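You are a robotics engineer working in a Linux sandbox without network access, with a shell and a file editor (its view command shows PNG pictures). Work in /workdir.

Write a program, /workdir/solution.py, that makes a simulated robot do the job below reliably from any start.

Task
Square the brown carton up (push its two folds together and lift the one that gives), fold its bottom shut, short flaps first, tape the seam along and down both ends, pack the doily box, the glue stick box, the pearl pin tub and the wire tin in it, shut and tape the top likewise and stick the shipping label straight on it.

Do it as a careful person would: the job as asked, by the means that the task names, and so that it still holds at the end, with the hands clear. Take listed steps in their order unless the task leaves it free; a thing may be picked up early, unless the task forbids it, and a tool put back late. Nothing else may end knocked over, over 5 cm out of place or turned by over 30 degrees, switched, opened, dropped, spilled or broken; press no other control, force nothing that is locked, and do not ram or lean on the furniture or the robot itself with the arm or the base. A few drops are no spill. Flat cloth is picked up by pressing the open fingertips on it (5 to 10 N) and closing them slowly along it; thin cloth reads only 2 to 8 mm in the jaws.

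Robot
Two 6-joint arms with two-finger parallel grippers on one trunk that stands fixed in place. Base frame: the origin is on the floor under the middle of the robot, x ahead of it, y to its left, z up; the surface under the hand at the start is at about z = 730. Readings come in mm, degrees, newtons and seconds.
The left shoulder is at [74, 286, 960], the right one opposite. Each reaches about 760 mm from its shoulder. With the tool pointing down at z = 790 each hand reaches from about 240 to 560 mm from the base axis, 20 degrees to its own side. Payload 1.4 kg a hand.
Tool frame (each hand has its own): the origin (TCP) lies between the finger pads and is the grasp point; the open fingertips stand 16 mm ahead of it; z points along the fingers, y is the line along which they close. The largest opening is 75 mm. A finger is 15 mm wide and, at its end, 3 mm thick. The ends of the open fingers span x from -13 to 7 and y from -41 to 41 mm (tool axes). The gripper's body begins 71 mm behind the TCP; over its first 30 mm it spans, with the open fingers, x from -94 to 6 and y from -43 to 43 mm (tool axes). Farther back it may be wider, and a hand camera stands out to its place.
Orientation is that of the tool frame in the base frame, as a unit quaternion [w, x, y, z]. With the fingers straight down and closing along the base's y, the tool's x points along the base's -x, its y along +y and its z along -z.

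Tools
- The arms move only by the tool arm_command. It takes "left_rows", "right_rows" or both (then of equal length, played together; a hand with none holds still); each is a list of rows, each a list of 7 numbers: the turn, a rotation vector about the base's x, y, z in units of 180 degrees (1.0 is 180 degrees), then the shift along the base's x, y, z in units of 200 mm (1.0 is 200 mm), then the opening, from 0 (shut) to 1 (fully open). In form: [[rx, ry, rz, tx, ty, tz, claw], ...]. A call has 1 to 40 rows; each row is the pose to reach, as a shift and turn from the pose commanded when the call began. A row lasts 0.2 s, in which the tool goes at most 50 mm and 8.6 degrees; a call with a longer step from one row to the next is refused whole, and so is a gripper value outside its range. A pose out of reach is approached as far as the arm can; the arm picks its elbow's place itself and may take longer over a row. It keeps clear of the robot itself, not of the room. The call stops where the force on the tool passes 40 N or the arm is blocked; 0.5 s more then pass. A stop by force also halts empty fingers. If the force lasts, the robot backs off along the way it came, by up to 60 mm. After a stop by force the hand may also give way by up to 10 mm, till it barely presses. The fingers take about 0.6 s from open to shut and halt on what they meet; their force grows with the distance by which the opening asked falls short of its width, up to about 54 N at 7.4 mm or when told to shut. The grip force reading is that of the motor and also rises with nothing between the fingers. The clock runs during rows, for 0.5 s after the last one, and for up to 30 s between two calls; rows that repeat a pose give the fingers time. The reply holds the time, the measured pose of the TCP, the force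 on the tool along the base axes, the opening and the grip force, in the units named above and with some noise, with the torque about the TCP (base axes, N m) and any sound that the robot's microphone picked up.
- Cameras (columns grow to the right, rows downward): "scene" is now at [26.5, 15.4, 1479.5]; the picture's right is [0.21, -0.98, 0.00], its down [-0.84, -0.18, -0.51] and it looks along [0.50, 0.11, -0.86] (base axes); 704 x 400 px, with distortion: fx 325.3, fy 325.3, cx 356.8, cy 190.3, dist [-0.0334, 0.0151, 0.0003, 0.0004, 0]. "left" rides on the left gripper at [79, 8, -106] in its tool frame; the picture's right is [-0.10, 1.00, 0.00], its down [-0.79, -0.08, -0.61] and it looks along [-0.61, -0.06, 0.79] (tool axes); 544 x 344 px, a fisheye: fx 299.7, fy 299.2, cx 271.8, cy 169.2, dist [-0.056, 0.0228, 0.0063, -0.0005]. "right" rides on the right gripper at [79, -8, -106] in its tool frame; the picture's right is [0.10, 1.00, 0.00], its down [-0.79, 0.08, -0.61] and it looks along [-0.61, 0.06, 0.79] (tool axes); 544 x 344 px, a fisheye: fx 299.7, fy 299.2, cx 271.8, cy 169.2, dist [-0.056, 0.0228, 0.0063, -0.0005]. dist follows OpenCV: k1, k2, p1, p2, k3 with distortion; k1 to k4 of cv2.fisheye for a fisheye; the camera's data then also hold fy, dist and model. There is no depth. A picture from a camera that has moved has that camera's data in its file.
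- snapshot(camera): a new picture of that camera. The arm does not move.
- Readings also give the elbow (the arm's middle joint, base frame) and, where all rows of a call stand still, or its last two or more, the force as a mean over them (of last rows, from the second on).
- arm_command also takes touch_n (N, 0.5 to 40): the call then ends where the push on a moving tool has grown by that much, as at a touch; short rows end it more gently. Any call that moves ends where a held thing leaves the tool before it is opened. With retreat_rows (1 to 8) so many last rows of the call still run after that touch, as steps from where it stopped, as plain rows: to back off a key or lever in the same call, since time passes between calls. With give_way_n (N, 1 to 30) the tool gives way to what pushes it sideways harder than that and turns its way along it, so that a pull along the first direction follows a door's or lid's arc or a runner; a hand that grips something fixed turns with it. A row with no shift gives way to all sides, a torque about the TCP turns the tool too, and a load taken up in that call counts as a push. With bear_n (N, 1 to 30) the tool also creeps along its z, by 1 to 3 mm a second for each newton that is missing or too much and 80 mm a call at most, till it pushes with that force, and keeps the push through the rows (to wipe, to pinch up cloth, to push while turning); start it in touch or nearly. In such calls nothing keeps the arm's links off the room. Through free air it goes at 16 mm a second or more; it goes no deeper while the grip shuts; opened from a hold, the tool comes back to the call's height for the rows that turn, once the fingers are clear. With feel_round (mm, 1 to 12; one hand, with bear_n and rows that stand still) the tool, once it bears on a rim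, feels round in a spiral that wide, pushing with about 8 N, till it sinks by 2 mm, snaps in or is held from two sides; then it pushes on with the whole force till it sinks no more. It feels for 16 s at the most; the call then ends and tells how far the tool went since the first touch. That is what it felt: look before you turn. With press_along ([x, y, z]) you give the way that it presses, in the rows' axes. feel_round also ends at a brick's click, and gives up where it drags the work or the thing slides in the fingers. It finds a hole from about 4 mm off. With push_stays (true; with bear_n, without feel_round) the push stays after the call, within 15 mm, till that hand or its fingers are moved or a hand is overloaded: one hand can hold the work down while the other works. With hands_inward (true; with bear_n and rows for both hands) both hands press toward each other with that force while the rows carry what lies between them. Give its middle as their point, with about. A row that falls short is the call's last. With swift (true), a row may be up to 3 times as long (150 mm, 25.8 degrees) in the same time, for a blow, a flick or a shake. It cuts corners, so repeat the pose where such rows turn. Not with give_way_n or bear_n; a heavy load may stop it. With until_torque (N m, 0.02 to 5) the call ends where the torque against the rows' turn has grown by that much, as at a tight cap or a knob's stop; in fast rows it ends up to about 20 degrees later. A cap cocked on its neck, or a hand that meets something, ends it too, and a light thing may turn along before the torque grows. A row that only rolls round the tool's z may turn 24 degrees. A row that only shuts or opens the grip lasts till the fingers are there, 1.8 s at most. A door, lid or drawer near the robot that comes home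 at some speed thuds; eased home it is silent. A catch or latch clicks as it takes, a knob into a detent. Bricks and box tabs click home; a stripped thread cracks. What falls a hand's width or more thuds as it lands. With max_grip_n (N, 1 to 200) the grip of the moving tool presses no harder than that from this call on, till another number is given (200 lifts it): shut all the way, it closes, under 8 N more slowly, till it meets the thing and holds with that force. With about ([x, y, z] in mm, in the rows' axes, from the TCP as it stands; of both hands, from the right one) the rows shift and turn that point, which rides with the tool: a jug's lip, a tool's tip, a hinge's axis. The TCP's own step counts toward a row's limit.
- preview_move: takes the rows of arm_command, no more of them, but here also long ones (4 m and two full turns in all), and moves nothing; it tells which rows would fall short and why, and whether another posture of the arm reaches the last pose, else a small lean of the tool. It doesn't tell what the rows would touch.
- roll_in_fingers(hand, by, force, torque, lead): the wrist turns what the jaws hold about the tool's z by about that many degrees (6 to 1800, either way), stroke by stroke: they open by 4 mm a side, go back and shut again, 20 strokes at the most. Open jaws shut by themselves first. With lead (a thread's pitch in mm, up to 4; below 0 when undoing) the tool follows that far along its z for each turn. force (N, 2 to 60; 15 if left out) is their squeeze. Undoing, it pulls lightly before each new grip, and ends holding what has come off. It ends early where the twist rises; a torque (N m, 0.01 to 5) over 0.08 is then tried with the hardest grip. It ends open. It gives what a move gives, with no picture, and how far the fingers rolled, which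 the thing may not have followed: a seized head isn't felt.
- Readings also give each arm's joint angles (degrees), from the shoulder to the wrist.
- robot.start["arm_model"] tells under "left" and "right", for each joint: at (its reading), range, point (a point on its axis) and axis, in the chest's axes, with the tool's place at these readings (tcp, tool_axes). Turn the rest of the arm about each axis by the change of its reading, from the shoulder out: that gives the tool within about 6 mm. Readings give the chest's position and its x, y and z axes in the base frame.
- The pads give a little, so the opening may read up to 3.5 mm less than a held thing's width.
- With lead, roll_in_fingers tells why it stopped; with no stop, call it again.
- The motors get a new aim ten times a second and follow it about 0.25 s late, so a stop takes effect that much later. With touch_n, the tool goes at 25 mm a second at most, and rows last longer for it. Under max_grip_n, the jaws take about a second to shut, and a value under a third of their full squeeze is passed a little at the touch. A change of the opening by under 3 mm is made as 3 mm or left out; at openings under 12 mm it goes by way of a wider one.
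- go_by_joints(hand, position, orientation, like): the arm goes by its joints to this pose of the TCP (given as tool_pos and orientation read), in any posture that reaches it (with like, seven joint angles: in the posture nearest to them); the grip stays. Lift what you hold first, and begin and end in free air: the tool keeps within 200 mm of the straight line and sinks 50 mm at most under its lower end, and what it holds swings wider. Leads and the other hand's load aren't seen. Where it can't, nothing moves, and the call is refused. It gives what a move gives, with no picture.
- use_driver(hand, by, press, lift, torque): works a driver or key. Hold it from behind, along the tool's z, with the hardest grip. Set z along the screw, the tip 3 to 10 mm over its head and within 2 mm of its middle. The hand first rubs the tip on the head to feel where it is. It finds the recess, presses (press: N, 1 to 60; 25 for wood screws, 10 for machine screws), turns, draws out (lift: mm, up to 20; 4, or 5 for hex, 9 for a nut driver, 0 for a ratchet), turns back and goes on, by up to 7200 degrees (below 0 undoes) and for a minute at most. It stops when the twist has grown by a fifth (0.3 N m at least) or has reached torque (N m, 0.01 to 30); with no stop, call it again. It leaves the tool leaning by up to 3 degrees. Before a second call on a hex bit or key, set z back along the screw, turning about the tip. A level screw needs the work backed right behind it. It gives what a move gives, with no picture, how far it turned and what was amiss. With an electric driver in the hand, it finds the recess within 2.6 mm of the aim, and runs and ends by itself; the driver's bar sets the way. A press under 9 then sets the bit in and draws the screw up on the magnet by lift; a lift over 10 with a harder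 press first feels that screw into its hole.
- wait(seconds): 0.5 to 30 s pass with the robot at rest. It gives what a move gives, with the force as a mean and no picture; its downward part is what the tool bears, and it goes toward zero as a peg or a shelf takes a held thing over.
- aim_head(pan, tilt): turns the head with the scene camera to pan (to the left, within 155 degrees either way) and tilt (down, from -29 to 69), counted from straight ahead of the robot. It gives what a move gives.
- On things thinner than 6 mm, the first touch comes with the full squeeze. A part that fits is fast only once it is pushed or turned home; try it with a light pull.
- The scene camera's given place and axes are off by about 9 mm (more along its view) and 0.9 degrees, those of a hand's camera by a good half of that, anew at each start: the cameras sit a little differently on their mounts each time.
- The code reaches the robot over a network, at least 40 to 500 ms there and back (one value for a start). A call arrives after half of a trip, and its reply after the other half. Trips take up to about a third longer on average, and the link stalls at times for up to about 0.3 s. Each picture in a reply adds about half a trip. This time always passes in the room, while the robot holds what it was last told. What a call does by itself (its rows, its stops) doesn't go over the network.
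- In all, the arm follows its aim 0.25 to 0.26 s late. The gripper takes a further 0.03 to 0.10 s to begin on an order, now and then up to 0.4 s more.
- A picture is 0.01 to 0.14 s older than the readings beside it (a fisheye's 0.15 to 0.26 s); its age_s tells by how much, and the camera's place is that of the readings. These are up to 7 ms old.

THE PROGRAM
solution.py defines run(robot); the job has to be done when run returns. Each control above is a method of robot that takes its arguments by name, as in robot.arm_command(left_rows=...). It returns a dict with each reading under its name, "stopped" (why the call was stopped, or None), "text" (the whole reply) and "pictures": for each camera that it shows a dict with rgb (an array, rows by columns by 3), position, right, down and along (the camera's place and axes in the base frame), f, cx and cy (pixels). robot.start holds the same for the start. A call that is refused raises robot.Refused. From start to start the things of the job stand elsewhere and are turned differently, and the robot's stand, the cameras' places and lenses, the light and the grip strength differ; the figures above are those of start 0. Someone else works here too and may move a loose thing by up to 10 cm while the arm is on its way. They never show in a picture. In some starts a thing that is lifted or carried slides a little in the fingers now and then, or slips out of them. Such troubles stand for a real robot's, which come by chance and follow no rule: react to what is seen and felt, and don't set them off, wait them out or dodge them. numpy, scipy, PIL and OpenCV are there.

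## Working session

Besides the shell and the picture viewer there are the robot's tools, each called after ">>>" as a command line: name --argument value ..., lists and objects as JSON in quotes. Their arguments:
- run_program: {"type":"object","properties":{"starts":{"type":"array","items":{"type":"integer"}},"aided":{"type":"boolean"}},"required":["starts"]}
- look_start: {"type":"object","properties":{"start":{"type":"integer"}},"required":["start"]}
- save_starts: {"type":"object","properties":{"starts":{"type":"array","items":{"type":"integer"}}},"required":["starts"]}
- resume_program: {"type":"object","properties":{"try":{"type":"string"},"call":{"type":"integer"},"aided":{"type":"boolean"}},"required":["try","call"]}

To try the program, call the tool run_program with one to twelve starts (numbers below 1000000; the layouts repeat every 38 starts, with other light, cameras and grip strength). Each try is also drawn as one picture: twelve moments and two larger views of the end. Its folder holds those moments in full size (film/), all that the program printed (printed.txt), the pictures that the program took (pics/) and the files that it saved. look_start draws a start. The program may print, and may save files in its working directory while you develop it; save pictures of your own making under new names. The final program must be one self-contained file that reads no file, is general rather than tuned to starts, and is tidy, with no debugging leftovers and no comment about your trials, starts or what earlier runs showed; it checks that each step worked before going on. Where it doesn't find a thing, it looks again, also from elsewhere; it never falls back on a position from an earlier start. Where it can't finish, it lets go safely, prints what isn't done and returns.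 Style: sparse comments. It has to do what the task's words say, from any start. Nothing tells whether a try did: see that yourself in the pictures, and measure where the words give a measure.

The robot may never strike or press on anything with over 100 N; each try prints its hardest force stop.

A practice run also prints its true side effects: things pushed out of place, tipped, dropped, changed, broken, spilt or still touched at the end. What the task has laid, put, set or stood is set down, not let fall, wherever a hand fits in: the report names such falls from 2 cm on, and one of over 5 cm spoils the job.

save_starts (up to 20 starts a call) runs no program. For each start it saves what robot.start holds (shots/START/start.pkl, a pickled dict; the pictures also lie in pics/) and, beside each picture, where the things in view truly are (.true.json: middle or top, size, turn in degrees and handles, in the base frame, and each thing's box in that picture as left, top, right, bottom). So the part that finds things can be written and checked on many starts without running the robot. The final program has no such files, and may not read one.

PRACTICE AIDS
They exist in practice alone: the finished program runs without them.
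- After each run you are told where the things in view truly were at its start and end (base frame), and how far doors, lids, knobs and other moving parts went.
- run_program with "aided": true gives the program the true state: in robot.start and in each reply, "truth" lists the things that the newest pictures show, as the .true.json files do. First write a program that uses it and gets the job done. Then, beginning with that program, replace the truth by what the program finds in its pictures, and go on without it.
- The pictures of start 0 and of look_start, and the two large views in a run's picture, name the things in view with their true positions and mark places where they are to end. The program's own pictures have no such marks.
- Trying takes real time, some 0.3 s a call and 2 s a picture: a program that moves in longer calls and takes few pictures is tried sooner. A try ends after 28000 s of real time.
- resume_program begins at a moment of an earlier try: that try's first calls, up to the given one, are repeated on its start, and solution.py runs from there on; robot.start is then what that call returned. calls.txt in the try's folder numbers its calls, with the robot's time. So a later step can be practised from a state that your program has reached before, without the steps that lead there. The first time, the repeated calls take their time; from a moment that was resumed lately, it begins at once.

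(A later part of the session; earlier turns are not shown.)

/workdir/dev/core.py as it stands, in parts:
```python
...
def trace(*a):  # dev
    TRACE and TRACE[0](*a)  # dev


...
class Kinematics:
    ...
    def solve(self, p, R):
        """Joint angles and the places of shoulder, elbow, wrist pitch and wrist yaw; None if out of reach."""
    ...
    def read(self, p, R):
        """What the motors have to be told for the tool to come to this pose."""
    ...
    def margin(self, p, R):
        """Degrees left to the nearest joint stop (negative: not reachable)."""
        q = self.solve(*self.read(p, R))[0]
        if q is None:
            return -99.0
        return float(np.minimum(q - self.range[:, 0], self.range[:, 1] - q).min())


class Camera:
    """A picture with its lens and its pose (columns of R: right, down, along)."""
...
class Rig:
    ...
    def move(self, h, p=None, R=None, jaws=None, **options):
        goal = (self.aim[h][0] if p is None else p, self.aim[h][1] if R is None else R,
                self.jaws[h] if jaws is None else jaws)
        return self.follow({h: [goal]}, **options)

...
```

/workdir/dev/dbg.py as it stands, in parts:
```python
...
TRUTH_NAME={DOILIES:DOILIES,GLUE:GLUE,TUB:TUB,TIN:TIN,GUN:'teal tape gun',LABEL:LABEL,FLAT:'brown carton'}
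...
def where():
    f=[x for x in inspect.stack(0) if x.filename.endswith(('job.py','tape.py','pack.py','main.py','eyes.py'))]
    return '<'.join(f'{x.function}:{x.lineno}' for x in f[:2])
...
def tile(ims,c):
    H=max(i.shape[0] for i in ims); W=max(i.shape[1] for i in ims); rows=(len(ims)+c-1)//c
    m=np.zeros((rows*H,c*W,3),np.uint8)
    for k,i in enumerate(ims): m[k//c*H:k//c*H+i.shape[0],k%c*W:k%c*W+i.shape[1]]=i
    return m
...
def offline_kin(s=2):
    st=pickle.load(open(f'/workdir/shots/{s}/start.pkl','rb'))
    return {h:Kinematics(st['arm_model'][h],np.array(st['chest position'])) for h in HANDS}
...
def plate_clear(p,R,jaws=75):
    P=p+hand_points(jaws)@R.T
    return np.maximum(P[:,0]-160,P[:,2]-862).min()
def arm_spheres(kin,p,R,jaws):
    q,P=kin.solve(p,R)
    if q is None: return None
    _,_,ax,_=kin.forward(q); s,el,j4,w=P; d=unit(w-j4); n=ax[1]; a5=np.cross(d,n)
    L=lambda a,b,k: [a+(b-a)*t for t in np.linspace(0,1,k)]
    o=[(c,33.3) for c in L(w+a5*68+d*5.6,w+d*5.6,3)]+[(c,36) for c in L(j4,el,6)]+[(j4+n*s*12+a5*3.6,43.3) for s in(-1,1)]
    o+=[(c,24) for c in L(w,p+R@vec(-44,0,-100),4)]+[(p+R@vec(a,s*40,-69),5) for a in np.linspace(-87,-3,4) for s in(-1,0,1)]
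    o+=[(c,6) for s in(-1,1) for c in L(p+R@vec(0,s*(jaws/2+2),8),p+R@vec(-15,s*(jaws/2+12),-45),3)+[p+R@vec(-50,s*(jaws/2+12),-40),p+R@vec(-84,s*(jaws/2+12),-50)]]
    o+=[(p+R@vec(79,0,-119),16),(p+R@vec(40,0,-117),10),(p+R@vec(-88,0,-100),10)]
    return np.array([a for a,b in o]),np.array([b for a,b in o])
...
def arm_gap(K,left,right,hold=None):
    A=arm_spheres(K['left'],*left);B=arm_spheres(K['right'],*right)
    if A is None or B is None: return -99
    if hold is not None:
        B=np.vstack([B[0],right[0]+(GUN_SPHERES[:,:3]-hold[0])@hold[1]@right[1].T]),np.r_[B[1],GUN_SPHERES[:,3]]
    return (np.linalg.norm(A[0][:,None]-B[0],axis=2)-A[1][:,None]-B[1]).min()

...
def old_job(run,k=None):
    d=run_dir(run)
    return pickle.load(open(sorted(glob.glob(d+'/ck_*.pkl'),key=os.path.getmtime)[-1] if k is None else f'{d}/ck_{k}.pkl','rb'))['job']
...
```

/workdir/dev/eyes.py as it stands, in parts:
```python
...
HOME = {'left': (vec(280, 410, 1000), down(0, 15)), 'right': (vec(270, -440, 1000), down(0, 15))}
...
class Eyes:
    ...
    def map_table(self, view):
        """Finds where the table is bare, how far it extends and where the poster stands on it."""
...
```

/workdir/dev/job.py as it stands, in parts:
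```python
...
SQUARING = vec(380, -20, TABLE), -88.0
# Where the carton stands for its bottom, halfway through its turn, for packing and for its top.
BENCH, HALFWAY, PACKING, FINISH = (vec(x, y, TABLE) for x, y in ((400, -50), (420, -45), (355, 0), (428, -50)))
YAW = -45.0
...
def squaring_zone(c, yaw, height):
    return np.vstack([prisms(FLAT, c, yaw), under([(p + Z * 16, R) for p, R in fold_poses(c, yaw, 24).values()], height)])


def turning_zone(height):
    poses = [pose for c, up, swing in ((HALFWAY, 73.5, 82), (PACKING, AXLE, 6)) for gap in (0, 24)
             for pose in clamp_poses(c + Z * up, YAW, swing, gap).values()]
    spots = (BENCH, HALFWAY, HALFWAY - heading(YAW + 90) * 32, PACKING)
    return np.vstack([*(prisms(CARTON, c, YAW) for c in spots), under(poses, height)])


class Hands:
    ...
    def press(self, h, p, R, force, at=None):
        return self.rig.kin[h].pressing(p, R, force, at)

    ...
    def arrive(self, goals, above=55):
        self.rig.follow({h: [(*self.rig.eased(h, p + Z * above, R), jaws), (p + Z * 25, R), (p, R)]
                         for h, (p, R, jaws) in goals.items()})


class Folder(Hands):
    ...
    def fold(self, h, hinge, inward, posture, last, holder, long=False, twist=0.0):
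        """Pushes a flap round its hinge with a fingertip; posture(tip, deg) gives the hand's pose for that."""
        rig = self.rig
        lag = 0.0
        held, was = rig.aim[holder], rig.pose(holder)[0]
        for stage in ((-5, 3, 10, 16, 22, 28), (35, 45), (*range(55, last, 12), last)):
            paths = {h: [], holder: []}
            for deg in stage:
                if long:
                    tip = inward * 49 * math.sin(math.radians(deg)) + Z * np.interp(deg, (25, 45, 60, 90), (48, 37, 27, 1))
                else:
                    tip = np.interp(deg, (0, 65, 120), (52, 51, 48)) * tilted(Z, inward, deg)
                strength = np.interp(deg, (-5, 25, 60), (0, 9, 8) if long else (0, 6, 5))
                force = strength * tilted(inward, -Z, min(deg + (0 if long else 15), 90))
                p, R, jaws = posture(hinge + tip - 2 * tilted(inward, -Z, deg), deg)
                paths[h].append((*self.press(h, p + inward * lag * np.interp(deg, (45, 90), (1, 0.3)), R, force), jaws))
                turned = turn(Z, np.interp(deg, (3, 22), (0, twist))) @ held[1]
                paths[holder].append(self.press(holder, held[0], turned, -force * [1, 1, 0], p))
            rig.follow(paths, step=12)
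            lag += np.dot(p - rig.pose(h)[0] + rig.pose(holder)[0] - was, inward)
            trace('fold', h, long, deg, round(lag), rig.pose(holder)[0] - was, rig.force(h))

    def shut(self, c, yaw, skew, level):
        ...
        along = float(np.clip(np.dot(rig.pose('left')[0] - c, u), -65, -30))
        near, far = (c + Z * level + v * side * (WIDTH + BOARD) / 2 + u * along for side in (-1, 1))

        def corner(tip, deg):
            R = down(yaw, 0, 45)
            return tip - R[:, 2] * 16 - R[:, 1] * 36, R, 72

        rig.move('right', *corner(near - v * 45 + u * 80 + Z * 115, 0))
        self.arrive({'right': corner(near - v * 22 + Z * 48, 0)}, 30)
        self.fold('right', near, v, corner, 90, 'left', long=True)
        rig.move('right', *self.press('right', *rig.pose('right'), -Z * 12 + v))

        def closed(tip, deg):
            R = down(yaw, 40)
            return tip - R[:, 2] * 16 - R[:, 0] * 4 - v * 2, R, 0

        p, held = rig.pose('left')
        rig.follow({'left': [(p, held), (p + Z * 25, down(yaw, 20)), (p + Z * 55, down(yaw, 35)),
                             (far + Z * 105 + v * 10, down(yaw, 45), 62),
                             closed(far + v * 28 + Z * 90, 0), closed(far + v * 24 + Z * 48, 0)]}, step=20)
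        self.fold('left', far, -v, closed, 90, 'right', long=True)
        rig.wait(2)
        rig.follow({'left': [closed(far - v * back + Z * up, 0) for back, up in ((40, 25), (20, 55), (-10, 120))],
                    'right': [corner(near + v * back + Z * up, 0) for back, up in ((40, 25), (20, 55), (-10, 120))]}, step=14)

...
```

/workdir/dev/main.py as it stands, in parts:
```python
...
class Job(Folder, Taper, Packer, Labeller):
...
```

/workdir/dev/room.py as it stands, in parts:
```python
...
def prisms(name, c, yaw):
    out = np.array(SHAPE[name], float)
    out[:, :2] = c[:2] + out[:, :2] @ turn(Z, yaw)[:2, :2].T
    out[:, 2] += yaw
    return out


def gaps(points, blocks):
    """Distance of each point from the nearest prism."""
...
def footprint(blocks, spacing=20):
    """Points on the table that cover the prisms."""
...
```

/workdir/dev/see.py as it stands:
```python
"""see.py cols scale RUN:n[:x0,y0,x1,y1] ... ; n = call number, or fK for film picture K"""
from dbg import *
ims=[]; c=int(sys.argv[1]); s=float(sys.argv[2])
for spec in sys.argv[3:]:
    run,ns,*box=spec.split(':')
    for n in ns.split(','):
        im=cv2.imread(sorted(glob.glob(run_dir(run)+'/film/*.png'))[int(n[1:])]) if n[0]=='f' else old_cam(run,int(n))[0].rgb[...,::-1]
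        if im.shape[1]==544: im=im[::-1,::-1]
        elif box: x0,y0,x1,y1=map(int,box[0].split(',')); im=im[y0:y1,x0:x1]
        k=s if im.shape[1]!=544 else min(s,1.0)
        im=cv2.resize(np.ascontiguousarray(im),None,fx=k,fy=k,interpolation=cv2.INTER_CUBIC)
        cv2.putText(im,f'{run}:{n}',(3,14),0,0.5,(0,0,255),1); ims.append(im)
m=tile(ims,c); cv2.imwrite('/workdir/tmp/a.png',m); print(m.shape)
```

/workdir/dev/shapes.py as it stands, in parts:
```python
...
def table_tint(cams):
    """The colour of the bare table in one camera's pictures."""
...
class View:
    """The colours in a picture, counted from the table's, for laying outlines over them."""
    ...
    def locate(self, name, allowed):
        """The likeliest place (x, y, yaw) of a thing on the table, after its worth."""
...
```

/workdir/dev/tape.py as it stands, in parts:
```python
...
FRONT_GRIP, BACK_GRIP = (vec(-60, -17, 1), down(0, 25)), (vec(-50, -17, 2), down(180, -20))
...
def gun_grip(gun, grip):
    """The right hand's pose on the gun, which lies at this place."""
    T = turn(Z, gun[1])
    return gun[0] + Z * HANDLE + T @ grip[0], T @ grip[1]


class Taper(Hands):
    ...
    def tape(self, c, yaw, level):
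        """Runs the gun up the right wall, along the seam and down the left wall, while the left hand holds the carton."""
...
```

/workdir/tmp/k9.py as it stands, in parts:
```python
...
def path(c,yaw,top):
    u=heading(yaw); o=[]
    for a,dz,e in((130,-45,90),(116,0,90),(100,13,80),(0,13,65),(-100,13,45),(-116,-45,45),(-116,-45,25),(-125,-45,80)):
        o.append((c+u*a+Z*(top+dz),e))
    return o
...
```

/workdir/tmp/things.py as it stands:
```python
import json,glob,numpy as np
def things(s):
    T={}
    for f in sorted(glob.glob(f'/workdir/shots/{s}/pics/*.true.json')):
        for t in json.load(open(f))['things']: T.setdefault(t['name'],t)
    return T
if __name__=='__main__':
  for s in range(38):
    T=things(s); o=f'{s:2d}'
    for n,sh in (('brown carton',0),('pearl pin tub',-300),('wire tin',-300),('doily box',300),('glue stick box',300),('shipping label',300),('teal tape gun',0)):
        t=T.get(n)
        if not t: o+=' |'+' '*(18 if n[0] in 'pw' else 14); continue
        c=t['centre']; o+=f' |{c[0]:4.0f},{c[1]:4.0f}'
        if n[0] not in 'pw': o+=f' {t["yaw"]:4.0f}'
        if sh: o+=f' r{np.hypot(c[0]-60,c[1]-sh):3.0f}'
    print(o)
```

```bash
cd /workdir/dev; python - <<'EOF'
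s=open('dbg.py').read()
s=s.replace("[(c,36) for c in L(j4,el,6)]","[(c,36) for c in L(j4,el,14)]+[(c,45) for c in L(el,s,10)]")
s+='''
class DryRobot:
    """Follows each command perfectly."""
    Refused=Halt
class DryRig(Rig):
    def __init__(s,start=2,verbose=1):
        s.kin=offline_kin(start); s.aim=dict(HOME); s.jaws={h:75. for h in HANDS}; s.verbose=verbose; s.worst=[99,999,999]; s.state={}; s.robot=None; s.heard=[]; s.job=None
    def pose(s,h): return s.aim[h]
    def force(s,h): return Z*0
    def opening(s,h): return s.jaws[h]
    def wait(s,t): pass
    def play(s,tracks,**o):
        m={h:99 for h in tracks}; gap=999; pl=999
        for i in range(len(next(iter(tracks.values())))):
            for h,t in tracks.items():
                s.aim[h],s.jaws[h]=t[i][:2],t[i][2]; m[h]=min(m[h],s.kin[h].margin(*t[i][:2])); pl=min(pl,plate_clear(*t[i]))
            gap=min(gap,arm_gap(s.kin,*[(*s.aim[h],s.jaws[h]) for h in HANDS],s.job.hold))
        s.worst=[min(s.worst[0],*m.values()),min(s.worst[1],gap),min(s.worst[2],pl)]
        if s.verbose and (s.verbose>1 or min(m.values())<8 or gap<25 or pl<15):
            print('  ',where(),{h[0]:round(v) for h,v in m.items()},'gap',round(gap),'plate',round(pl))
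class DryEyes(Eyes):
    def expect(s,*a,**k): pass
    def confirm(s,h,name,trust=0): return s.places[name]
def dry(start=2,verbose=1,press=False):
    rig=DryRig(start,verbose); job=Job(rig); job.eyes=DryEyes(rig); rig.job=job; job.bear=lambda h,f: 0.0
    if not press: job.press=lambda h,p,R,*a: (p,R)
    return job
'''
open('dbg.py','w').write(s)
EOF
cat > ../tmp/t_dry_tape.py <<'EOF'
import sys; sys.path.insert(0,'/workdir/dev')
from dbg import *
for c,level in ((BENCH,TALL),(FINISH,LOW)):
  for d,dy in (((0,0,0),0),)+((((20,20,0),8),((-20,20,0),-8),((20,-20,0),-8),((-20,-20,0),8)) if len(sys.argv)>1 else ()):
    job=dry(verbose=1 if len(sys.argv)==1 else 0); job.hold=BACK_GRIP; job.rig.aim['right']=gun_grip((vec(515,-420,830),60),BACK_GRIP)
    job.tape(c+d,YAW+dy,level); print(level,d,dy,np.round(job.rig.worst))
EOF
python ../tmp/t_dry_tape.py
```

```text
   tape:103<<module>:6 {'r': 7} gap 528 plate 238
   tape:114<<module>:6 {'l': 29} gap 19 plate 73
   draw:100<tape:118 {'r': 29, 'l': 37} gap 12 plate 111
   draw:100<tape:119 {'r': 29, 'l': 37} gap 17 plate 111
   draw:100<tape:120 {'r': 29, 'l': 37} gap 18 plate 70
161.5 (0, 0, 0) 0 [ 7. 12. 70.]
   tape:103<<module>:6 {'r': 7} gap 528 plate 238
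   tape:114<<module>:6 {'l': 37} gap 20 plate 98
   draw:100<tape:118 {'r': 32, 'l': 39} gap 22 plate 42
   draw:100<tape:120 {'r': 33, 'l': 39} gap 36 plate 6
   draw:100<tape:123 {'r': 34, 'l': 39} gap 54 plate 9
92.75 (0, 0, 0) 0 [ 7. 20.  6.]
```

```bash
cd /workdir/dev; cat > ../tmp/t_poster.py <<'EOF'
import sys; sys.path.insert(0,'/workdir/dev'); sys.path.insert(0,'/workdir/tmp')
from dbg import *
from things import things
print(things(2)['leaflet'])
o=[]
for s in range(38):
    t=things(s).get('leaflet')
    if t: o.append(f"{s}:{t['centre'][0]:.0f},{t['centre'][1]:.0f},{t['yaw']:.0f}")
print(' '.join(o))
print(old_job('082').eyes.places[POSTER])
EOF
python ../tmp/t_poster.py
```

```text
Traceback (most recent call last):
  File "/workdir/dev/../tmp/t_poster.py", line 4, in <module>
    print(things(2)['leaflet'])
          ~~~~~~~~~^^^^^^^^^^^
KeyError: 'leaflet'
```

```bash
cd /workdir/dev; cat > ../tmp/t_poster.py <<'EOF'
import sys; sys.path.insert(0,'/workdir/dev'); sys.path.insert(0,'/workdir/tmp')
from dbg import *
from things import things
def start_eyes(s):
    st=pickle.load(open(f'/workdir/shots/{s}/start.pkl','rb')); cam=Camera(st['pictures']['scene'],'scene'); T=things(s)
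    view=View(cam,table_tint([cam])); e=DryEyes(None); e.map_table(view)
    w,x=view.locate(FLAT,e.on_table); off=(vec(*T['brown carton']['centre'][:2],0)-vec(*x[:2],0))
    if POSTER in e.places: e.places[POSTER]=e.places[POSTER][0]+off,e.places[POSTER][1]
    for n,k in TRUTH_NAME.items():
        if k in T: e.places[n]=vec(*T[k]['centre'][:2],730),T[k]['yaw']
    return e,off,T
if __name__=='__main__':
  for s in range(38):
    e,off,T=start_eyes(s); p=e.places.get(POSTER); o=f'{s:2d} off {off[:2]} '
    if p:
        B=prisms(POSTER,*p); o+=f'poster {p[0][:2]} {p[1]:.0f} gaps '
        for name,c in (('bench',BENCH),('half',HALFWAY),('finish',FINISH)): o+=f'{name} {gaps(footprint(prisms(CARTON,c,YAW)),B).min():.0f} '
        o+=f'flat {gaps(footprint(squaring_zone(*SQUARING,58)),B).min():.0f}'
    o+=f" | label gap {gaps(footprint(prisms(LABEL,*e.places[LABEL])),turning_zone(76)).min():.0f} {gaps(footprint(prisms(LABEL,*e.places[LABEL])),squaring_zone(*SQUARING,76)).min():.0f}" if LABEL in e.places else ''
    o+=f" gun {gaps(footprint(prisms(GUN,*e.places[GUN])),squaring_zone(*SQUARING,58)).min():.0f}"
    print(o)
EOF
python ../tmp/t_poster.py
```

```text
 0 off [-16.5  -4.7] poster [ 688.2 -293.5] 43 gaps bench 63 half 52 finish 43 flat 46 | label gap 98 1 gun 26
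 1 off [-6.9 20.7] poster [690.4 -88.7] 8 gaps bench 161 half 140 finish 133 flat 170 | label gap 138 50 gun 58
 2 off [  6.2 -18.4] poster [667.5  25. ] 10 gaps bench 156 half 136 finish 129 flat 162 | label gap 159 87 gun -1Traceback (most recent call last):
  File "/workdir/dev/../tmp/t_poster.py", line 14, in <module>
    e,off,T=start_eyes(s); p=e.places.get(POSTER); o=f'{s:2d} off {off[:2]} '
            ~~~~~~~~~~^^^
  File "/workdir/dev/../tmp/t_poster.py", line 7, in start_eyes
    w,x=view.locate(FLAT,e.on_table); off=(vec(*T['brown carton']['centre'][:2],0)-vec(*x[:2],0))
                                                ~^^^^^^^^^^^^^^^^
KeyError: 'brown carton'
```

```bash
cd /workdir/dev; sed -i "s/off=(vec(\*T\['brown carton'\]\['centre'\]\[:2\],0)-vec(\*x\[:2\],0))/off=(vec(*T['brown carton']['centre'][:2],0)-vec(*x[:2],0)) if 'brown carton' in T else 0*Z/" ../tmp/t_poster.py; python ../tmp/t_poster.py | cut -d' ' -f1-30 | sed 's/off \[[^]]*\]//'
```

```text
 0  poster [ 688.2 -293.5] 43 gaps bench 63 half 52 finish 43 flat 46 | label gap 98 1 gun 26
 1  poster [690.4 -88.7] 8 gaps bench 161 half 140 finish 133 flat 170 | label gap 138 50 gun 58
 2  poster [667.5  25. ] 10 gaps bench 156 half 136 finish 129 flat 162 | label gap 159 87 gun -1
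 3  poster [ 630.9 -141.5] -31 gaps bench 127 half 112 finish 103 flat 37 | label gap 298 243 gun -1
 4  poster [1227.1 -947.6] 17 gaps bench 931 half 920 finish 911 flat 784 | label gap 158 68 gun 14
 5  poster [1072.2 -906. ] 20 gaps bench 787 half 776 finish 767 flat 623 | label gap 160 68 gun 42
 6  poster [ 736.2 -263.1] 31 gaps bench 105 half 86 finish 77 flat 131 | label gap 177 85 gun 54
 7  poster [ 647.  -169.3] 17 gaps bench 87 half 67 finish 60 flat 90 | label gap 88 9 gun 42
 8  poster [637.8 -46.7] 14 gaps bench 115 half 95 finish 88 flat 109 | label gap 97 42 gun -5
 9  poster [623.  -79.7] 12 gaps bench 94 half 73 finish 67 flat 94 | label gap 154 80 gun 42
10  poster [672.3 -66.4] 12 gaps bench 145 half 124 finish 118 flat 145 | label gap 71 -12 gun 16
11  poster [627.6 -26.5] 9 gaps bench 108 half 88 finish 81 flat 115 | label gap 117 68 gun -5
12  poster [644.6 -31.8] 12 gaps bench 125 half 104 finish 98 flat 124 | label gap 159 86 gun -7Traceback (most recent call last):
  File "/workdir/dev/../tmp/t_poster.py", line 20, in <module>
    o+=f" gun {gaps(footprint(prisms(GUN,*e.places[GUN])),squaring_zone(*SQUARING,58)).min():.0f}"
                                          ~~~~~~~~^^^^^
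KeyError: 'tape gun'
```

```bash
cd /workdir; python - <<'EOF'
s=open('dev/job.py').read()
s=s.replace("""        self.arrive({'right': corner(near - v * 22 + Z * 48, 0)}, 30)
        self.fold('right', near, v, corner, 90, 'left', long=True)
        rig.move('right', *self.press('right', *rig.pose('right'), -Z * 12 + v))
""","""        self.arrive({'right': corner(near - v * 32 + Z * 48, 0)}, 30)
        self.fold('right', near, v, corner, 90, 'left', long=True)
        rig.move('right', *self.press('right', *rig.pose('right'), -Z * 12 + v))
        far = far + v * np.clip(np.dot(rig.pose('left')[0] - far, v) + 29, 0, 25)
        trace('far', np.dot(far - c, v) - (WIDTH + BOARD) / 2)
""")
s=s.replace("closed(far + v * 28 + Z * 90, 0), closed(far + v * 24 + Z * 48, 0)","closed(far + v * 38 + Z * 90, 0), closed(far + v * 34 + Z * 48, 0)")
s=s.replace("""        for stage in ((-5, 3, 10, 16, 22, 28), (35, 45), (*range(55, last, 12), last)):""","""        for stage in ((-15, -5, 3, 10, 16, 22, 28), (35, 45), (*range(55, last, 12), last)):""")
s=s.replace("((400, -50), (420, -45), (355, 0), (428, -50))","((400, -50), (420, -45), (355, 0), (436, -52))")
open('dev/job.py','w').write(s)
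EOF
```

```text
(no output)
```

>>> resume_program --try "081_start2" --call 98 --aided true

```text
start 2: the program ran to its end; ended at 463 s after 161 calls; force stops 0; side effects: none; picture: runs/083_start2/film.png
truly, at the start (base frame, mm): brown carton middle [386.0, 0.0, 732.0], turned -88.0 degrees; doily box middle [496.0, 194.0, 746.0], turned -64.0 degrees; brown carton inside top [347.0, -1.0, 803.0], turned -88.0 degrees; glue stick box middle [346.0, 247.0, 741.0], turned -36.0 degrees; pearl pin tub middle [630.0, -142.0, 747.0], turned 127.0 degrees; wire tin middle [788.0, -315.0, 743.0], turned 159.0 degrees; shipping label middle [539.0, 330.0, 805.0], turned -91.0 degrees; doily ruffle middle [202.0, 558.0, 769.0], turned -16.0 degrees; doily ruffle middle [285.0, 574.0, 769.0], turned 31.0 degrees; doily ruffle middle [186.0, 643.0, 769.0], turned -157.0 degrees; doily ruffle middle [268.0, 659.0, 769.0], turned -110.0 degrees; ribbon bow middle [390.0, 595.0, 762.0], turned 101.0 degrees; teal tape gun middle [497.0, -400.0, 759.0], turned 16.0 degrees; pick board middle [277.0, 617.0, 743.0], turned -79.0 degrees; doily ruffle middle [351.0, 675.0, 769.0], turned -63.0 degrees; brown carton right bottom flap middle [315.0, -173.0, 734.0], turned to -0.0 degrees (shut 90.0, open 0.0)
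truly, at the end (base frame, mm): brown carton middle [400.0, 55.0, 777.0], turned -44.0 degrees; doily box middle [496.0, 194.0, 746.0], turned -64.0 degrees; brown carton inside top [350.0, 4.0, 738.0], turned -44.0 degrees; glue stick box middle [366.0, 43.0, 748.0], turned -44.0 degrees; pearl pin tub middle [630.0, -142.0, 747.0], turned 127.0 degrees; wire tin middle [788.0, -315.0, 743.0], turned 159.0 degrees; shipping label middle [539.0, 330.0, 805.0], turned -91.0 degrees; doily ruffle middle [202.0, 558.0, 769.0], turned -16.0 degrees; doily ruffle middle [285.0, 574.0, 769.0], turned 31.0 degrees; ribbon bow middle [390.0, 595.0, 762.0], turned 101.0 degrees; doily ruffle middle [186.0, 643.0, 769.0], turned -157.0 degrees; doily ruffle middle [268.0, 659.0, 769.0], turned -110.0 degrees; pick board middle [277.0, 617.0, 743.0], turned -79.0 degrees; teal tape gun middle [519.0, -416.0, 759.0], turned 57.0 degrees; doily ruffle middle [351.0, 675.0, 769.0], turned -63.0 degrees; brown carton left top flap middle [280.0, 72.0, 855.0], turned to 0.0 degrees (shut 90.0, open 0.0)
truly, parts that move: brown carton right bottom flap turns from 90 (shut) to 0 (open) degrees: -0 at the start, -0 to 164.3 on the way, 89.8 at the end; brown carton front bottom flap turns from 90 (shut) to 0 (open) degrees: 0 at the start, -0.6 to 90.6 on the way, 90.1 at the end; brown carton left bottom flap turns from 90 (shut) to 0 (open) degrees: 0 at the start, -5.2 to 98.2 on the way, 89.8 at the end; brown carton left wall turns from 90 (shut) to 0 (open) degrees: 77.5 at the start, 75.9 to 91.5 on the way, 87.2 at the end; brown carton back bottom flap turns from 90 (shut) to 0 (open) degrees: -1.2 at the start, -1.2 to 90.4 on the way, 90 at the end; brown carton right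 wall turns from 90 (shut) to 0 (open) degrees: 77.5 at the start, 75.9 to 91.5 on the way, 87.2 at the end; brown carton back wall turns from 90 (shut) to 0 (open) degrees: 102.5 at the start, 88.5 to 104.1 on the way, 92.8 at the end; brown carton left top flap turns from 90 (shut) to 0 (open) degrees: 0 at the start, 0 to 0 on the way, 0 at the end
== 3 folding the bottom shut call 98 t0 | c[339, -77, 846] y-45 t90 lw=78
== 4 getting the tape gun ready call 133 t215 | c[356, -86, 846] y-44 t90 bbf=50 btf=4 fbf=52 ftf=-2 lbf=89 lw=87 rbf=92
== 5 taping the bottom call 148 t239 | c[356, -86, 846] y-44 t90 bbf=50 btf=4 fbf=52 ftf=-2 lbf=89 lw=87 rbf=92
  #184 draw:100<tape:124  L [412.1  59.3 902.6] F[ 1.1  0.3 15.8] o0.0 R [ 256.1  105.1 1114. ] F[ -3.4  -6.3 -11.6] o21.9   {'the left forearm leant on something, up to 5 N': ''}
  #185 tape:125<tape_seam:151  L [416.   54.5 943. ] F[ 1.3  0.5 -2.3] o0.0   {'the left forearm leant on something, up to 6 N': ''}
  #186 tape:126<tape_seam:151  R [ 573.4 -200.9 1160.5] F[-4.7  0.4 -6.8] o21.9   {'the left forearm leant on something, up to 6 N': ''}
@205 taped [1.0, 1.0, 0.97] 0.2s
== 6 turning the carton over call 205 t360 | c[355, -88, 846] y-44 t90 bbf=90 btf=-2 fbf=90 lbf=90 lw=87 rbf=92
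== 7 packing the glue stick box call 226 t409 | c[423, 81, 777] y-45 t90 bbf=90 fbf=90 lbf=90 lw=87 rbf=90
!! #253 Upset the glue stick box isn't in the carton pack:187<attempt:14
!! #259 Stuck the glue stick box can't be reached relocate:121<pack:179
STUCK in 7 packing the glue stick box c[400, 55, 777] y-44 t90 bbf=90 fbf=90 lbf=90 lw=87 rbf=90 | glue -20,39,18 y0 t0
```

```bash
cd /workdir; grep -E '~|\?|^@|HEARD' runs/083_start2/log.txt | cut -c1-220 | grep -v locate; cd dev; python - <<'EOF'
import pickle,glob
V=pickle.load(open(glob.glob('/workdir/runs/083_*')[0]+'/views.pkl','rb')); print({k:v['name'] for k,v in V.items()})
EOF
```

```text
@99 carton [402.6 -44. ] -44.8 skew 75.2 [-2.2  1.  -0.5  0. ] agree 0.76 err [ 3.  -5.6] 0.2 -2.3 | c[339, -77, 846] y-45 t90 lw=78 0.1s
@101 expect [1.9 0.2 0. ] c[339, -77, 846] y-45 t90 lw=78
  ~ fold right False 28 -1 [-2.2  2.  -0.1] [ 4.5 -2.4  5.1]
  ~ fold right False 45 2 [-2.4  3.1 -0.1] [ 4.1 -0.5  5.9]
  ~ fold right False 110 6 [-2.3  3.9 -0.5] [0. 0. 5.]
  ~ fold left False 28 4 [-2.7  0.1 -0.4] [-4.7  4.6  0.8]
  ~ fold left False 45 10 [-1.8 -0.4 -0.6] [-4.8  5.   1.8]
  ~ fold left False 92 22 [-0.6 -2.4 -0.3] [-1.7  1.6  5.5]
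  ~ fold right True 28 -1 [-0.4 -4.1 -0.3] [-5.5 -5.8  3.6]
  ~ fold right True 45 -1 [ 0.1 -3.6 -0.5] [-5.  -5.1  4.3]
  ~ fold right True 90 5 [ 7.4  2.9 -2.4] [-5.  -5.3 12.5]
  ~ far 14.357469999148265
  ~ fold left True 28 -9 [-0.8  0.4  1.8] [4.8 3.7 1.7]
  ~ fold left True 45 -12 [-0.6 -0.3  1.6] [2.  1.4 5.9]
  ~ fold left True 90 -10 [-1.7 -1.3  0.8] [-1.9  1.5 13.7]
@133 carton [410.2 -42.5] -45.0 skew 84.6 [90.  90.  51.2 61.5] agree 0.79 err [ 2.  -5.7] -1.0 -2.7 | c[356, -86, 846] y-44 t90 bbf=50 btf=4 fbf=52 ftf=-2 lbf=89 lw=87 rbf=92 0.1s
@134 parking (array([ 515.8, -422.6,  730. ]), 56) 0.2s
@138 confirm tape gun  err [ 2.2 -6. ] -1.5
@149 carton [410.2 -42.5] -45.0 skew 84.6 [90.  90.  50.8 72. ] agree 0.78 err [ 2.  -5.7] -1.0 -2.7 | c[356, -86, 846] y-44 t90 bbf=50 btf=4 fbf=52 ftf=-2 lbf=89 lw=87 rbf=92 0.1s
@153 confirm tape gun  err [-1.4 -6.1] -0.3
@159 expect [ 0.8 -0.6  0.8] c[356, -86, 846] y-44 t90 bbf=50 btf=4 fbf=52 ftf=-2 lbf=89 lw=87 rbf=92
  #171 HEARD rip draw:100<tape:111
  #172 HEARD rip, rip, rip draw:100<tape:112
  #176 HEARD rip, rip, rip draw:100<tape:117
  ? #177 draw:100<tape:118 margin 28 gap 3 plate 111
  ? #178 draw:100<tape:119 margin 24 gap 6 plate 114
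  #178 HEARD rip draw:100<tape:119
  #179 HEARD rip draw:100<tape:120
  #181 HEARD snap draw:100<tape:123
@196 carton [410.1 -44.8] -43.9 skew 85.6 [90. 90. 90. 89.] agree 0.79 err [ 2.8 -6. ] 0.1 -1.7 | c[355, -88, 846] y-44 t90 bbf=90 btf=-2 fbf=90 lbf=90 lw=87 rbf=92 0.1s
@205 taped [1.0, 1.0, 0.97] 0.2s
@206 carton [409.9 -44.9] -44.1 skew 85.6 [90.  90.  90.  89.8] agree 0.79 err [ 2.7 -6.1] -0.1 -1.7 | c[355, -88, 846] y-44 t90 bbf=90 btf=-2 fbf=90 lbf=90 lw=87 rbf=92 0.1s
@208 expect [ 2.1  0.9 -0.8] c[355, -88, 846] y-44 t90 bbf=90 btf=-2 fbf=90 lbf=90 lw=87 rbf=92
@216 carton [458.6 -14.4] -40.0 skew 86.8 [] agree 0.56 err [32.9 20.8] 1.0 -0.4 | c[376, -87, 846] y-41 t90 bbf=90 btf=-2 fbf=90 lbf=90 lw=87 rbf=92 0.1s
@216 carton [458.7 -14.2] -40.0 skew 86.8 [] agree 0.56 err [33.1 21. ] 1.0 -0.4 | c[376, -87, 846] y-41 t90 bbf=90 btf=-2 fbf=90 lbf=90 lw=87 rbf=92 0.2s
@218 expect [ 1.5  4.3 -0.8] c[376, -87, 846] y-41 t90 bbf=90 btf=-2 fbf=90 lbf=90 lw=87 rbf=92
@226 carton [380.9  23.2] -44.8 skew 92.1 [ 1.2  3.8 -0.2  4.2] agree 0.87 err [ 6.1 -4.7] 0.2 -0.7 | c[423, 81, 777] y-45 t90 bbf=90 fbf=90 lbf=90 lw=87 rbf=90 0.2s
@227 carton [381.1  23.2] -45.0 skew 92.1 [0.  3.8 0.  5. ] agree 0.87 err [ 6.3 -4.6] 0.0 -0.7 | c[423, 81, 777] y-45 t90 bbf=90 fbf=90 lbf=90 lw=87 rbf=90 0.2s
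@229 expect [-3.  -0.6 -0.2] c[423, 81, 777] y-45 t90 bbf=90 fbf=90 lbf=90 lw=87 rbf=90
@236 carton [359.6  -2.5] -44.6 skew 92.2 [ 3.2  8.2  0.  17.8] agree 0.86 err [ 6.9 -3.5] -0.6 -0.6 | c[400, 55, 777] y-44 t90 bbf=90 fbf=90 lbf=90 lw=87 rbf=90 0.1s
@240 confirm glue stick box  err [ 4.8 -3.8] -0.5
@245 expect [-1.1 -1.1  0.7] c[400, 55, 777] y-44 t90 bbf=90 fbf=90 lbf=90 lw=87 rbf=90
@252 packed False 0.0s
@257 carton [359.5  -2.6] -44.6 skew 92.3 [4. 4. 0. 9.] agree 0.87 err [ 6.8 -3.6] -0.6 -0.5 | c[400, 55, 777] y-44 t90 bbf=90 fbf=90 lbf=90 lw=87 rbf=90 0.2s
{99: 'scene', 101: 'scene', 133: 'scene', 134: 'scene', 135: 'scene', 138: 'right', 149: 'scene', 150: 'scene', 153: 'right', 159: 'scene', 196: 'scene', 197: 'scene', 200: 'left', 204: 'right', 206: 'scene', 208: 'scene', 216: 'scene', 218: 'scene', 226: 'scene', 227: 'scene', 229: 'scene', 236: 'scene', 237: 'scene', 240: 'left', 245: 'scene', 252: 'left', 257: 'scene', 258: 'scene', 259: 'scene'}
```

```bash
cd /workdir; grep -A22 '== 6' runs/083_start2/log.txt | grep '^  #' | cut -c1-170; cd dev; python see.py 3 1.7 083:197,216,245:200,60,520,260 083:200,204,252
```

```text
  #207 go:266<carry:271  L [ 309.2   59.7 1009.3] F[-1.   1.3 -0.4] o0.0 R [ 489.4 -150.1 1006.1] F[-0.1  0.   1.9] o0.0   
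  #209 go:266<carry:273  L [314.5  54.7 842.1] F[-0.5  0.   0.8] o0.0 R [ 482.8 -145.5  836.6] F[-0.9  0.9  2.4] o0.0   
  #210 go:266<carry:274  L [329.6  38.2 844.1] F[-3.5  1.8 -0.6] o0.0 R [ 467.2 -129.9  835.5] F[ 3.7 -5.7  2.2] o0.0   
  #211 go:266<carry:275  L [347.9  43.7 847.1] F[-8.1  5.7  1. ] o0.0 R [ 495.1 -112.4  854.6] F[ 2.  -6.3 -0.8] o0.0   
  #212 go:266<carry:277  L [346.7  41.7 809.1] F[-3.2  1.5  1.6] o0.0 R [ 497.  -114.9  810.2] F[-2.2 -3.   1. ] o0.0   
  #213 go:266<carry:278  L [330.3  57.7 810.9] F[ 1.5 -0.1 -1.5] o0.0 R [ 514.8 -131.4  815.3] F[-5.2 -0.6  0.1] o0.0   
  #214 go:266<carry:279  L [330.3  63.9 978.8] F[ 2.3 -1.1 -0.4] o0.0 R [ 517.4 -137.   985.9] F[4.2 0.6 0.8] o0.0   
  #215 home:77<turn_over:162  L [272.9 401.5 999.2] F[ 1.5 -0.5  1.1] o0.0 R [ 277.1 -440.5  994.6] F[ 1.4 -1.7  1. ] o0.0   
  #217 go:266<carry:271  L [344.7  76.1 979.1] F[-0.4  1.7 -1.8] o0.0 R [ 540.8 -120.6  977.5] F[-1.4  0.8  0.2] o0.0   
  #219 go:266<carry:273  L [349.1  69.  811.1] F[-0.4 -0.1  1.4] o0.0 R [ 535.4 -116.4  804.5] F[-2.4 -0.5  2.6] o0.0   
  #220 go:266<carry:274  L [366.2  54.  813. ] F[-7.8  4.2  3.9] o0.0 R [ 514.6 -102.7  804.5] F[ 8.  -4.3 -1.4] o0.0   
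  #221 go:266<carry:275  L [282.2  87.4 826.3] F[-2.3  5.  -3.3] o0.0 R [431.6 -65.6 837.3] F[ 8.  -6.   5.6] o0.0   
  #222 go:266<carry:277  L [279.6  85.7 795.8] F[-3.5  2.8  3.1] o0.0 R [430.6 -69.5 796.5] F[ 3.2 -2.4  0.7] o0.0   
  #223 go:266<carry:278  L [264.3 101.9 796.7] F[-0.6 -0.2  0.9] o0.0 R [448.6 -87.7 800.7] F[-2.1 -0.9 -0.2] o0.0   
  #224 go:266<carry:279  L [261.9 105.5 964.3] F[ 0.8 -0.6 -0.6] o0.0 R [453.1 -91.3 970.3] F[-2.7 -0.5 -1.6] o0.0   
  #225 home:77<turn_over:168  L [ 272.9  402.4 1002.3] F[0.6 0.6 1.8] o0.0 R [ 275.2 -439.7  995.2] F[-1.4  0.8 -1.5] o0.0   
(688, 1632, 3)
```

View /workdir/tmp/a.png

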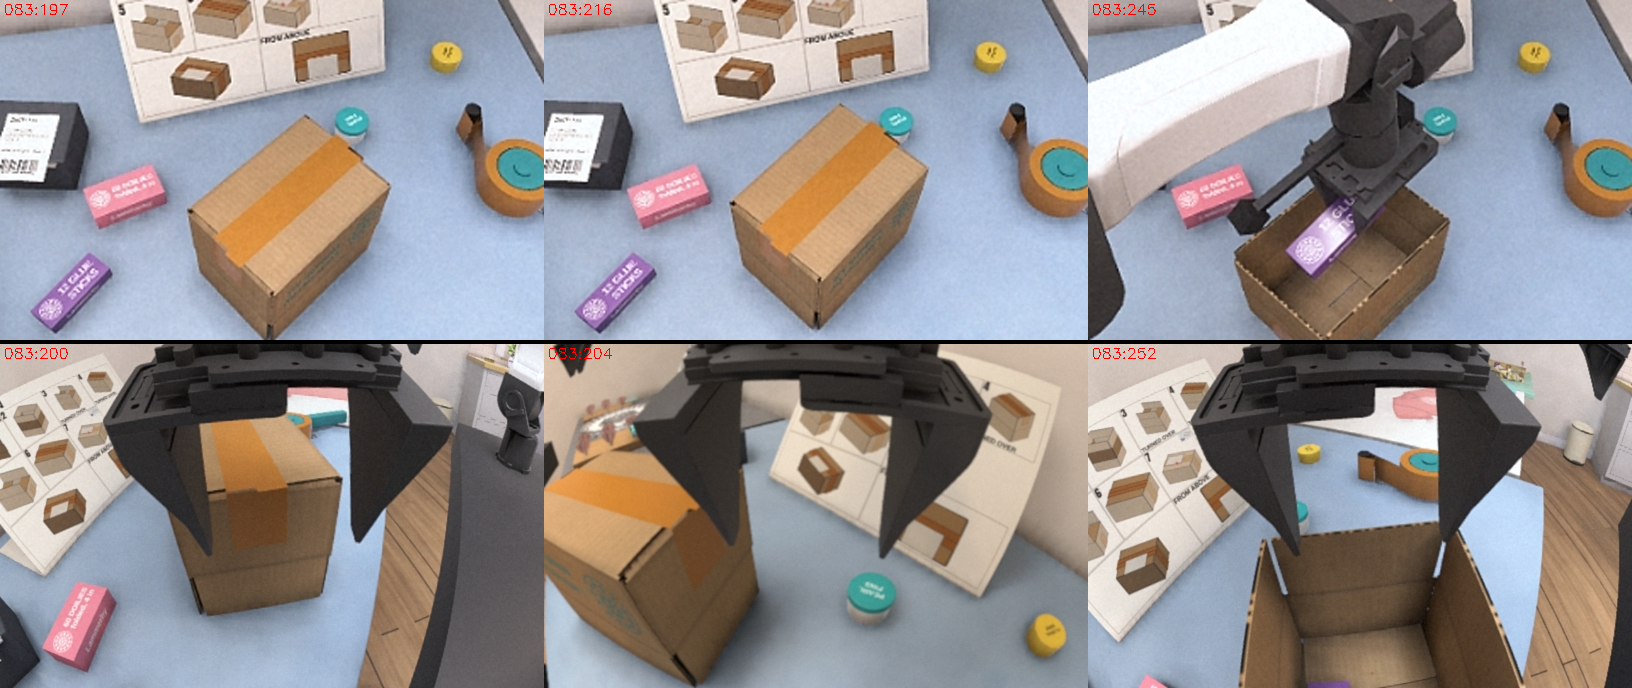

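```bash
cd /workdir/dev; cat > ../tmp/t_g.py <<'EOF'
import sys; sys.path.insert(0,'/workdir/dev')
from dbg import *
job=dry(verbose=0,press=True); job.hold=BACK_GRIP; rig=job.rig; rig.aim['right']=gun_grip((vec(515,-420,830),60),BACK_GRIP)
play=rig.play
def p2(tracks,**o):
    play(tracks,**o)
    A=arm_spheres(rig.kin['left'],*rig.aim['left'],0); p,R=rig.aim['right']
    q,P=rig.kin['left'].solve(*rig.aim['left'])
    G=lambda g: p+R@BACK_GRIP[1].T@(vec(*g)-BACK_GRIP[0])
    seg=lambda x,a,b: np.linalg.norm(x-(a+(b-a)*np.clip((x-a)@(b-a)/((b-a)@(b-a)),0,1)))
    B=arm_spheres(rig.kin['right'],p,R,22); d=[seg(x,P[1],P[2])-r for x,r in zip(*B)]
    print(where(),'R',p,'elbow',P[1],'j4',P[2],'handle end',G((-153,-17,0)),'axis dist',round(seg(G((-153,-17,0)),P[1],P[2])),'right arm',round(min(d)),np.argmin(d))
rig.play=p2
job.tape(vec(410,-42.5,730),-45,TALL)
EOF
python ../tmp/t_g.py | tail -12; grep -E '#18[0-6]' ../runs/083_start2/log.txt | cut -c1-150
```

```text
tape:115 R [ 407.8  -60.8 1069.1] elbow [ 233.7  234.7 1165.9] j4 [ 461.3  149.1 1099. ] handle end [ 407.2  -40.5 1170.1] axis dist 210 right arm 201 50
draw:100<tape:117 R [ 289.1   67.5 1062.3] elbow [ 233.7  234.7 1165.9] j4 [ 461.3  149.1 1099. ] handle end [ 258.2  109.1 1151.3] axis dist 109 right arm 117 54
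draw:100<tape:118 R [ 226.5  138.2 1017.5] elbow [ 233.7  234.7 1165.9] j4 [ 461.3  149.1 1099. ] handle end [ 169.   198.5 1078.1] axis dist 115 right arm 111 49
draw:100<tape:119 R [ 240.2  112.3 1018.4] elbow [ 234.   234.7 1165.7] j4 [ 461.3  149.6 1097.4] handle end [ 183.3  184.7 1064.8] axis dist 124 right arm 118 49
draw:100<tape:120 R [240.1 112.  977.1] elbow [ 234.   234.7 1165.7] j4 [ 461.3  149.6 1097.4] handle end [ 183.3  184.4 1023.3] axis dist 159 right arm 145 33
draw:100<tape:123 R [250.  104.4 989.6] elbow [ 233.9  234.7 1165.7] j4 [ 461.3  149.5 1097.7] handle end [ 196.5  171.  1047.2] axis dist 138 right arm 135 49
draw:100<tape:123 R [ 262.4   91.7 1000.7] elbow [ 233.9  234.7 1165.7] j4 [ 461.3  149.5 1097.7] handle end [ 213.2  154.1 1066.3] axis dist 125 right arm 128 49
draw:100<tape:123 R [ 275.5   78.5 1009.9] elbow [ 233.9  234.7 1165.7] j4 [ 461.3  149.5 1097.7] handle end [ 231.3  135.9 1083.2] axis dist 117 right arm 127 49
draw:100<tape:123 R [ 289.3   65.  1017.3] elbow [ 233.9  234.7 1165.7] j4 [ 461.3  149.5 1097.7] handle end [ 250.5  116.6 1097.6] axis dist 116 right arm 132 49
draw:100<tape:124 R [ 261.8  102.8 1124.6] elbow [ 233.7  234.7 1165.9] j4 [ 461.3  149.1 1099. ] handle end [ 232.5  135.  1218. ] axis dist 111 right arm 101 50
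tape:125 R [ 261.8  102.8 1124.6] elbow [ 223.3  238.6 1174.3] j4 [ 458.1  150.3 1148. ] handle end [ 232.5  135.  1218. ] axis dist 105 right arm 103 54
tape:126 R [ 573.  -208.3 1153.8] elbow [ 223.3  238.6 1174.3] j4 [ 458.1  150.3 1148. ] handle end [ 574.4 -206.9 1256.8] axis dist 391 right arm 356 50
  #180 draw:100<tape:123  L [410.9  60.2 902.1] F[ 3.3 -1.3 18. ] o0.0 R [239.5 131.8 996.8] F[-3.3  5.5 -5. ] o21.9   
  #181 HEARD snap draw:100<tape:123
  #181 draw:100<tape:123  L [410.9  60.1 902. ] F[ 2.7 -2.2 16. ] o0.0 R [ 251.   120.6 1007.3] F[-3.9  6.1 -4.2] o21.9   
  #182 draw:100<tape:123  L [410.9  60.1 902. ] F[ 3.6 -1.7 17. ] o0.0 R [ 263.7  108.8 1020.2] F[-4.   7.3 -4.2] o21.9   
  #183 draw:100<tape:123  L [411.   60.1 902. ] F[ 3.3 -1.5 16.4] o0.0 R [ 278.2   98.4 1032.6] F[-5.9  6.3 -0.7] o21.9   
  #184 draw:100<tape:124  L [412.1  59.3 902.6] F[ 1.1  0.3 15.8] o0.0 R [ 256.1  105.1 1114. ] F[ -3.4  -6.3 -11.6] o21.9   {'the left forearm leant 
  #185 tape:125<tape_seam:151  L [416.   54.5 943. ] F[ 1.3  0.5 -2.3] o0.0   {'the left forearm leant on something, up to 6 N': ''}
  #186 tape:126<tape_seam:151  R [ 573.4 -200.9 1160.5] F[-4.7  0.4 -6.8] o21.9   {'the left forearm leant on something, up to 6 N': ''}
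```

```bash
cd /workdir; grep -n -E "^ *(18[3-6]|8[5-8]) " runs/083_start2/calls.txt; cat > solution.py <<'EOF'
import sys; sys.path.insert(0,'/workdir/dev')
from dbg import *
def run(robot):
    r=robot.snapshot(camera='scene'); print({k:v for k,v in r.items() if 'elbow' in k or 'tool_pos' in k or 'joint' in k})
    robot.aim_head(pan=20,tilt=50); robot.snapshot(camera='scene'); robot.snapshot(camera='right'); robot.snapshot(camera='left')
EOF
```

```text
85:85 126.1 s arm_command
86:86 126.2 s snapshot
87:87 126.5 s snapshot
88:88 130.9 s arm_command
183:183 314.7 s arm_command
184:184 320.4 s arm_command
185:185 321.8 s arm_command
186:186 325.5 s arm_command
```

>>> resume_program --try "083_start2" --call 184 --aided true

```text
start 2: the program ran to its end; ended at 323 s after 5 calls; force stops 0; side effects: kit carton back bottom is still touched; kit tape gun is still touched; picture: runs/084_start2/film.png
truly, at the start (base frame, mm): brown carton middle [386.0, 0.0, 732.0], turned -88.0 degrees; doily box middle [496.0, 194.0, 746.0], turned -64.0 degrees; brown carton inside top [347.0, -1.0, 803.0], turned -88.0 degrees; glue stick box middle [346.0, 247.0, 741.0], turned -36.0 degrees; pearl pin tub middle [630.0, -142.0, 747.0], turned 127.0 degrees; wire tin middle [788.0, -315.0, 743.0], turned 159.0 degrees; shipping label middle [539.0, 330.0, 805.0], turned -91.0 degrees; doily ruffle middle [202.0, 558.0, 769.0], turned -16.0 degrees; doily ruffle middle [285.0, 574.0, 769.0], turned 31.0 degrees; doily ruffle middle [186.0, 643.0, 769.0], turned -157.0 degrees; doily ruffle middle [268.0, 659.0, 769.0], turned -110.0 degrees; ribbon bow middle [390.0, 595.0, 762.0], turned 101.0 degrees; teal tape gun middle [497.0, -400.0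, 759.0], turned 16.0 degrees; pick board middle [277.0, 617.0, 743.0], turned -79.0 degrees; doily ruffle middle [351.0, 675.0, 769.0], turned -63.0 degrees; brown carton right bottom flap middle [315.0, -173.0, 734.0], turned to -0.0 degrees (shut 90.0, open 0.0)
truly, at the end (base frame, mm): brown carton middle [355.0, -88.0, 847.0], turned -44.0 degrees; doily box middle [496.0, 194.0, 746.0], turned -64.0 degrees; brown carton inside top [404.0, -36.0, 886.0], turned -44.0 degrees; glue stick box middle [346.0, 247.0, 741.0], turned -36.0 degrees; pearl pin tub middle [630.0, -142.0, 747.0], turned 127.0 degrees; wire tin middle [788.0, -315.0, 743.0], turned 159.0 degrees; shipping label middle [539.0, 330.0, 805.0], turned -91.0 degrees; brown carton left bottom flap middle [358.0, 6.0, 888.0], turned to 90.0 degrees (shut 90.0, open 0.0); teal tape gun middle [281.0, 70.0, 1070.0], turned -50.0 degrees; brown carton back bottom flap middle [434.0, -15.0, 892.0], turned to 90.3 degrees (shut 90.0, open 0.0); brown carton back wall middle [459.0, 11.0, 846.0], turned to 92.7 degrees (shut 90.0, open 0.0); brown carton left wall middle [334.0, 32.0, 846.0], turned to 87.3 degrees (shut 90.0, open 0.0); brown carton front bottom flap middle [379.0, -62.0, 892.0], turned to 90.3 degrees (shut 90.0, open 0.0); brown carton right bottom flap middle [456.0, -84.0, 887.0], turned to 92.3 degrees (shut 90.0, open 0.0); brown carton back top flap middle [460.0, 12.0, 765.0], turned to -2.2 degrees (shut 90.0, open 0.0); brown carton left top flap middle [334.0, 32.0, 769.0], turned to 0.0 degrees (shut 90.0, open 0.0)
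truly, parts that move: brown carton right bottom flap turns from 90 (shut) to 0 (open) degrees: -0 at the start, -0 to 164.3 on the way, 92.3 at the end; brown carton front bottom flap turns from 90 (shut) to 0 (open) degrees: 0 at the start, -0.6 to 90.6 on the way, 90.3 at the end; brown carton left bottom flap turns from 90 (shut) to 0 (open) degrees: 0 at the start, -5.2 to 98.2 on the way, 90 at the end; brown carton left wall turns from 90 (shut) to 0 (open) degrees: 77.5 at the start, 75.9 to 91.5 on the way, 87.3 at the end; brown carton back bottom flap turns from 90 (shut) to 0 (open) degrees: -1.2 at the start, -1.2 to 90.4 on the way, 90.3 at the end; brown carton right wall turns from 90 (shut) to 0 (open) degrees: 77.5 at the start, 75.9 to 91.5 on the way, 87.3 at the end; brown carton back wall turns from 90 (shut) to 0 (open) degrees: 102.5 at the start, 88.5 to 104.1 on the way, 92.7 at the end; brown carton left top flap turns from 90 (shut) to 0 (open) degrees: 0 at the start, 0 to 0 on the way, 0 at the end
{}
```

```bash
cd /workdir; ls runs/084_start2/pics/*.png; python - <<'EOF'
import cv2,glob,numpy as np,sys
sys.path.insert(0,'dev'); from dbg import tile
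F=sorted(glob.glob('runs/084_start2/pics/*.png'))
cv2.imwrite('tmp/a.png',tile([cv2.imread(f) for f in F[-4:]],2))
EOF
```

```text
runs/084_start2/pics/221_scene.png
runs/084_start2/pics/223_scene.png
runs/084_start2/pics/224_right.png
runs/084_start2/pics/225_left.png
```

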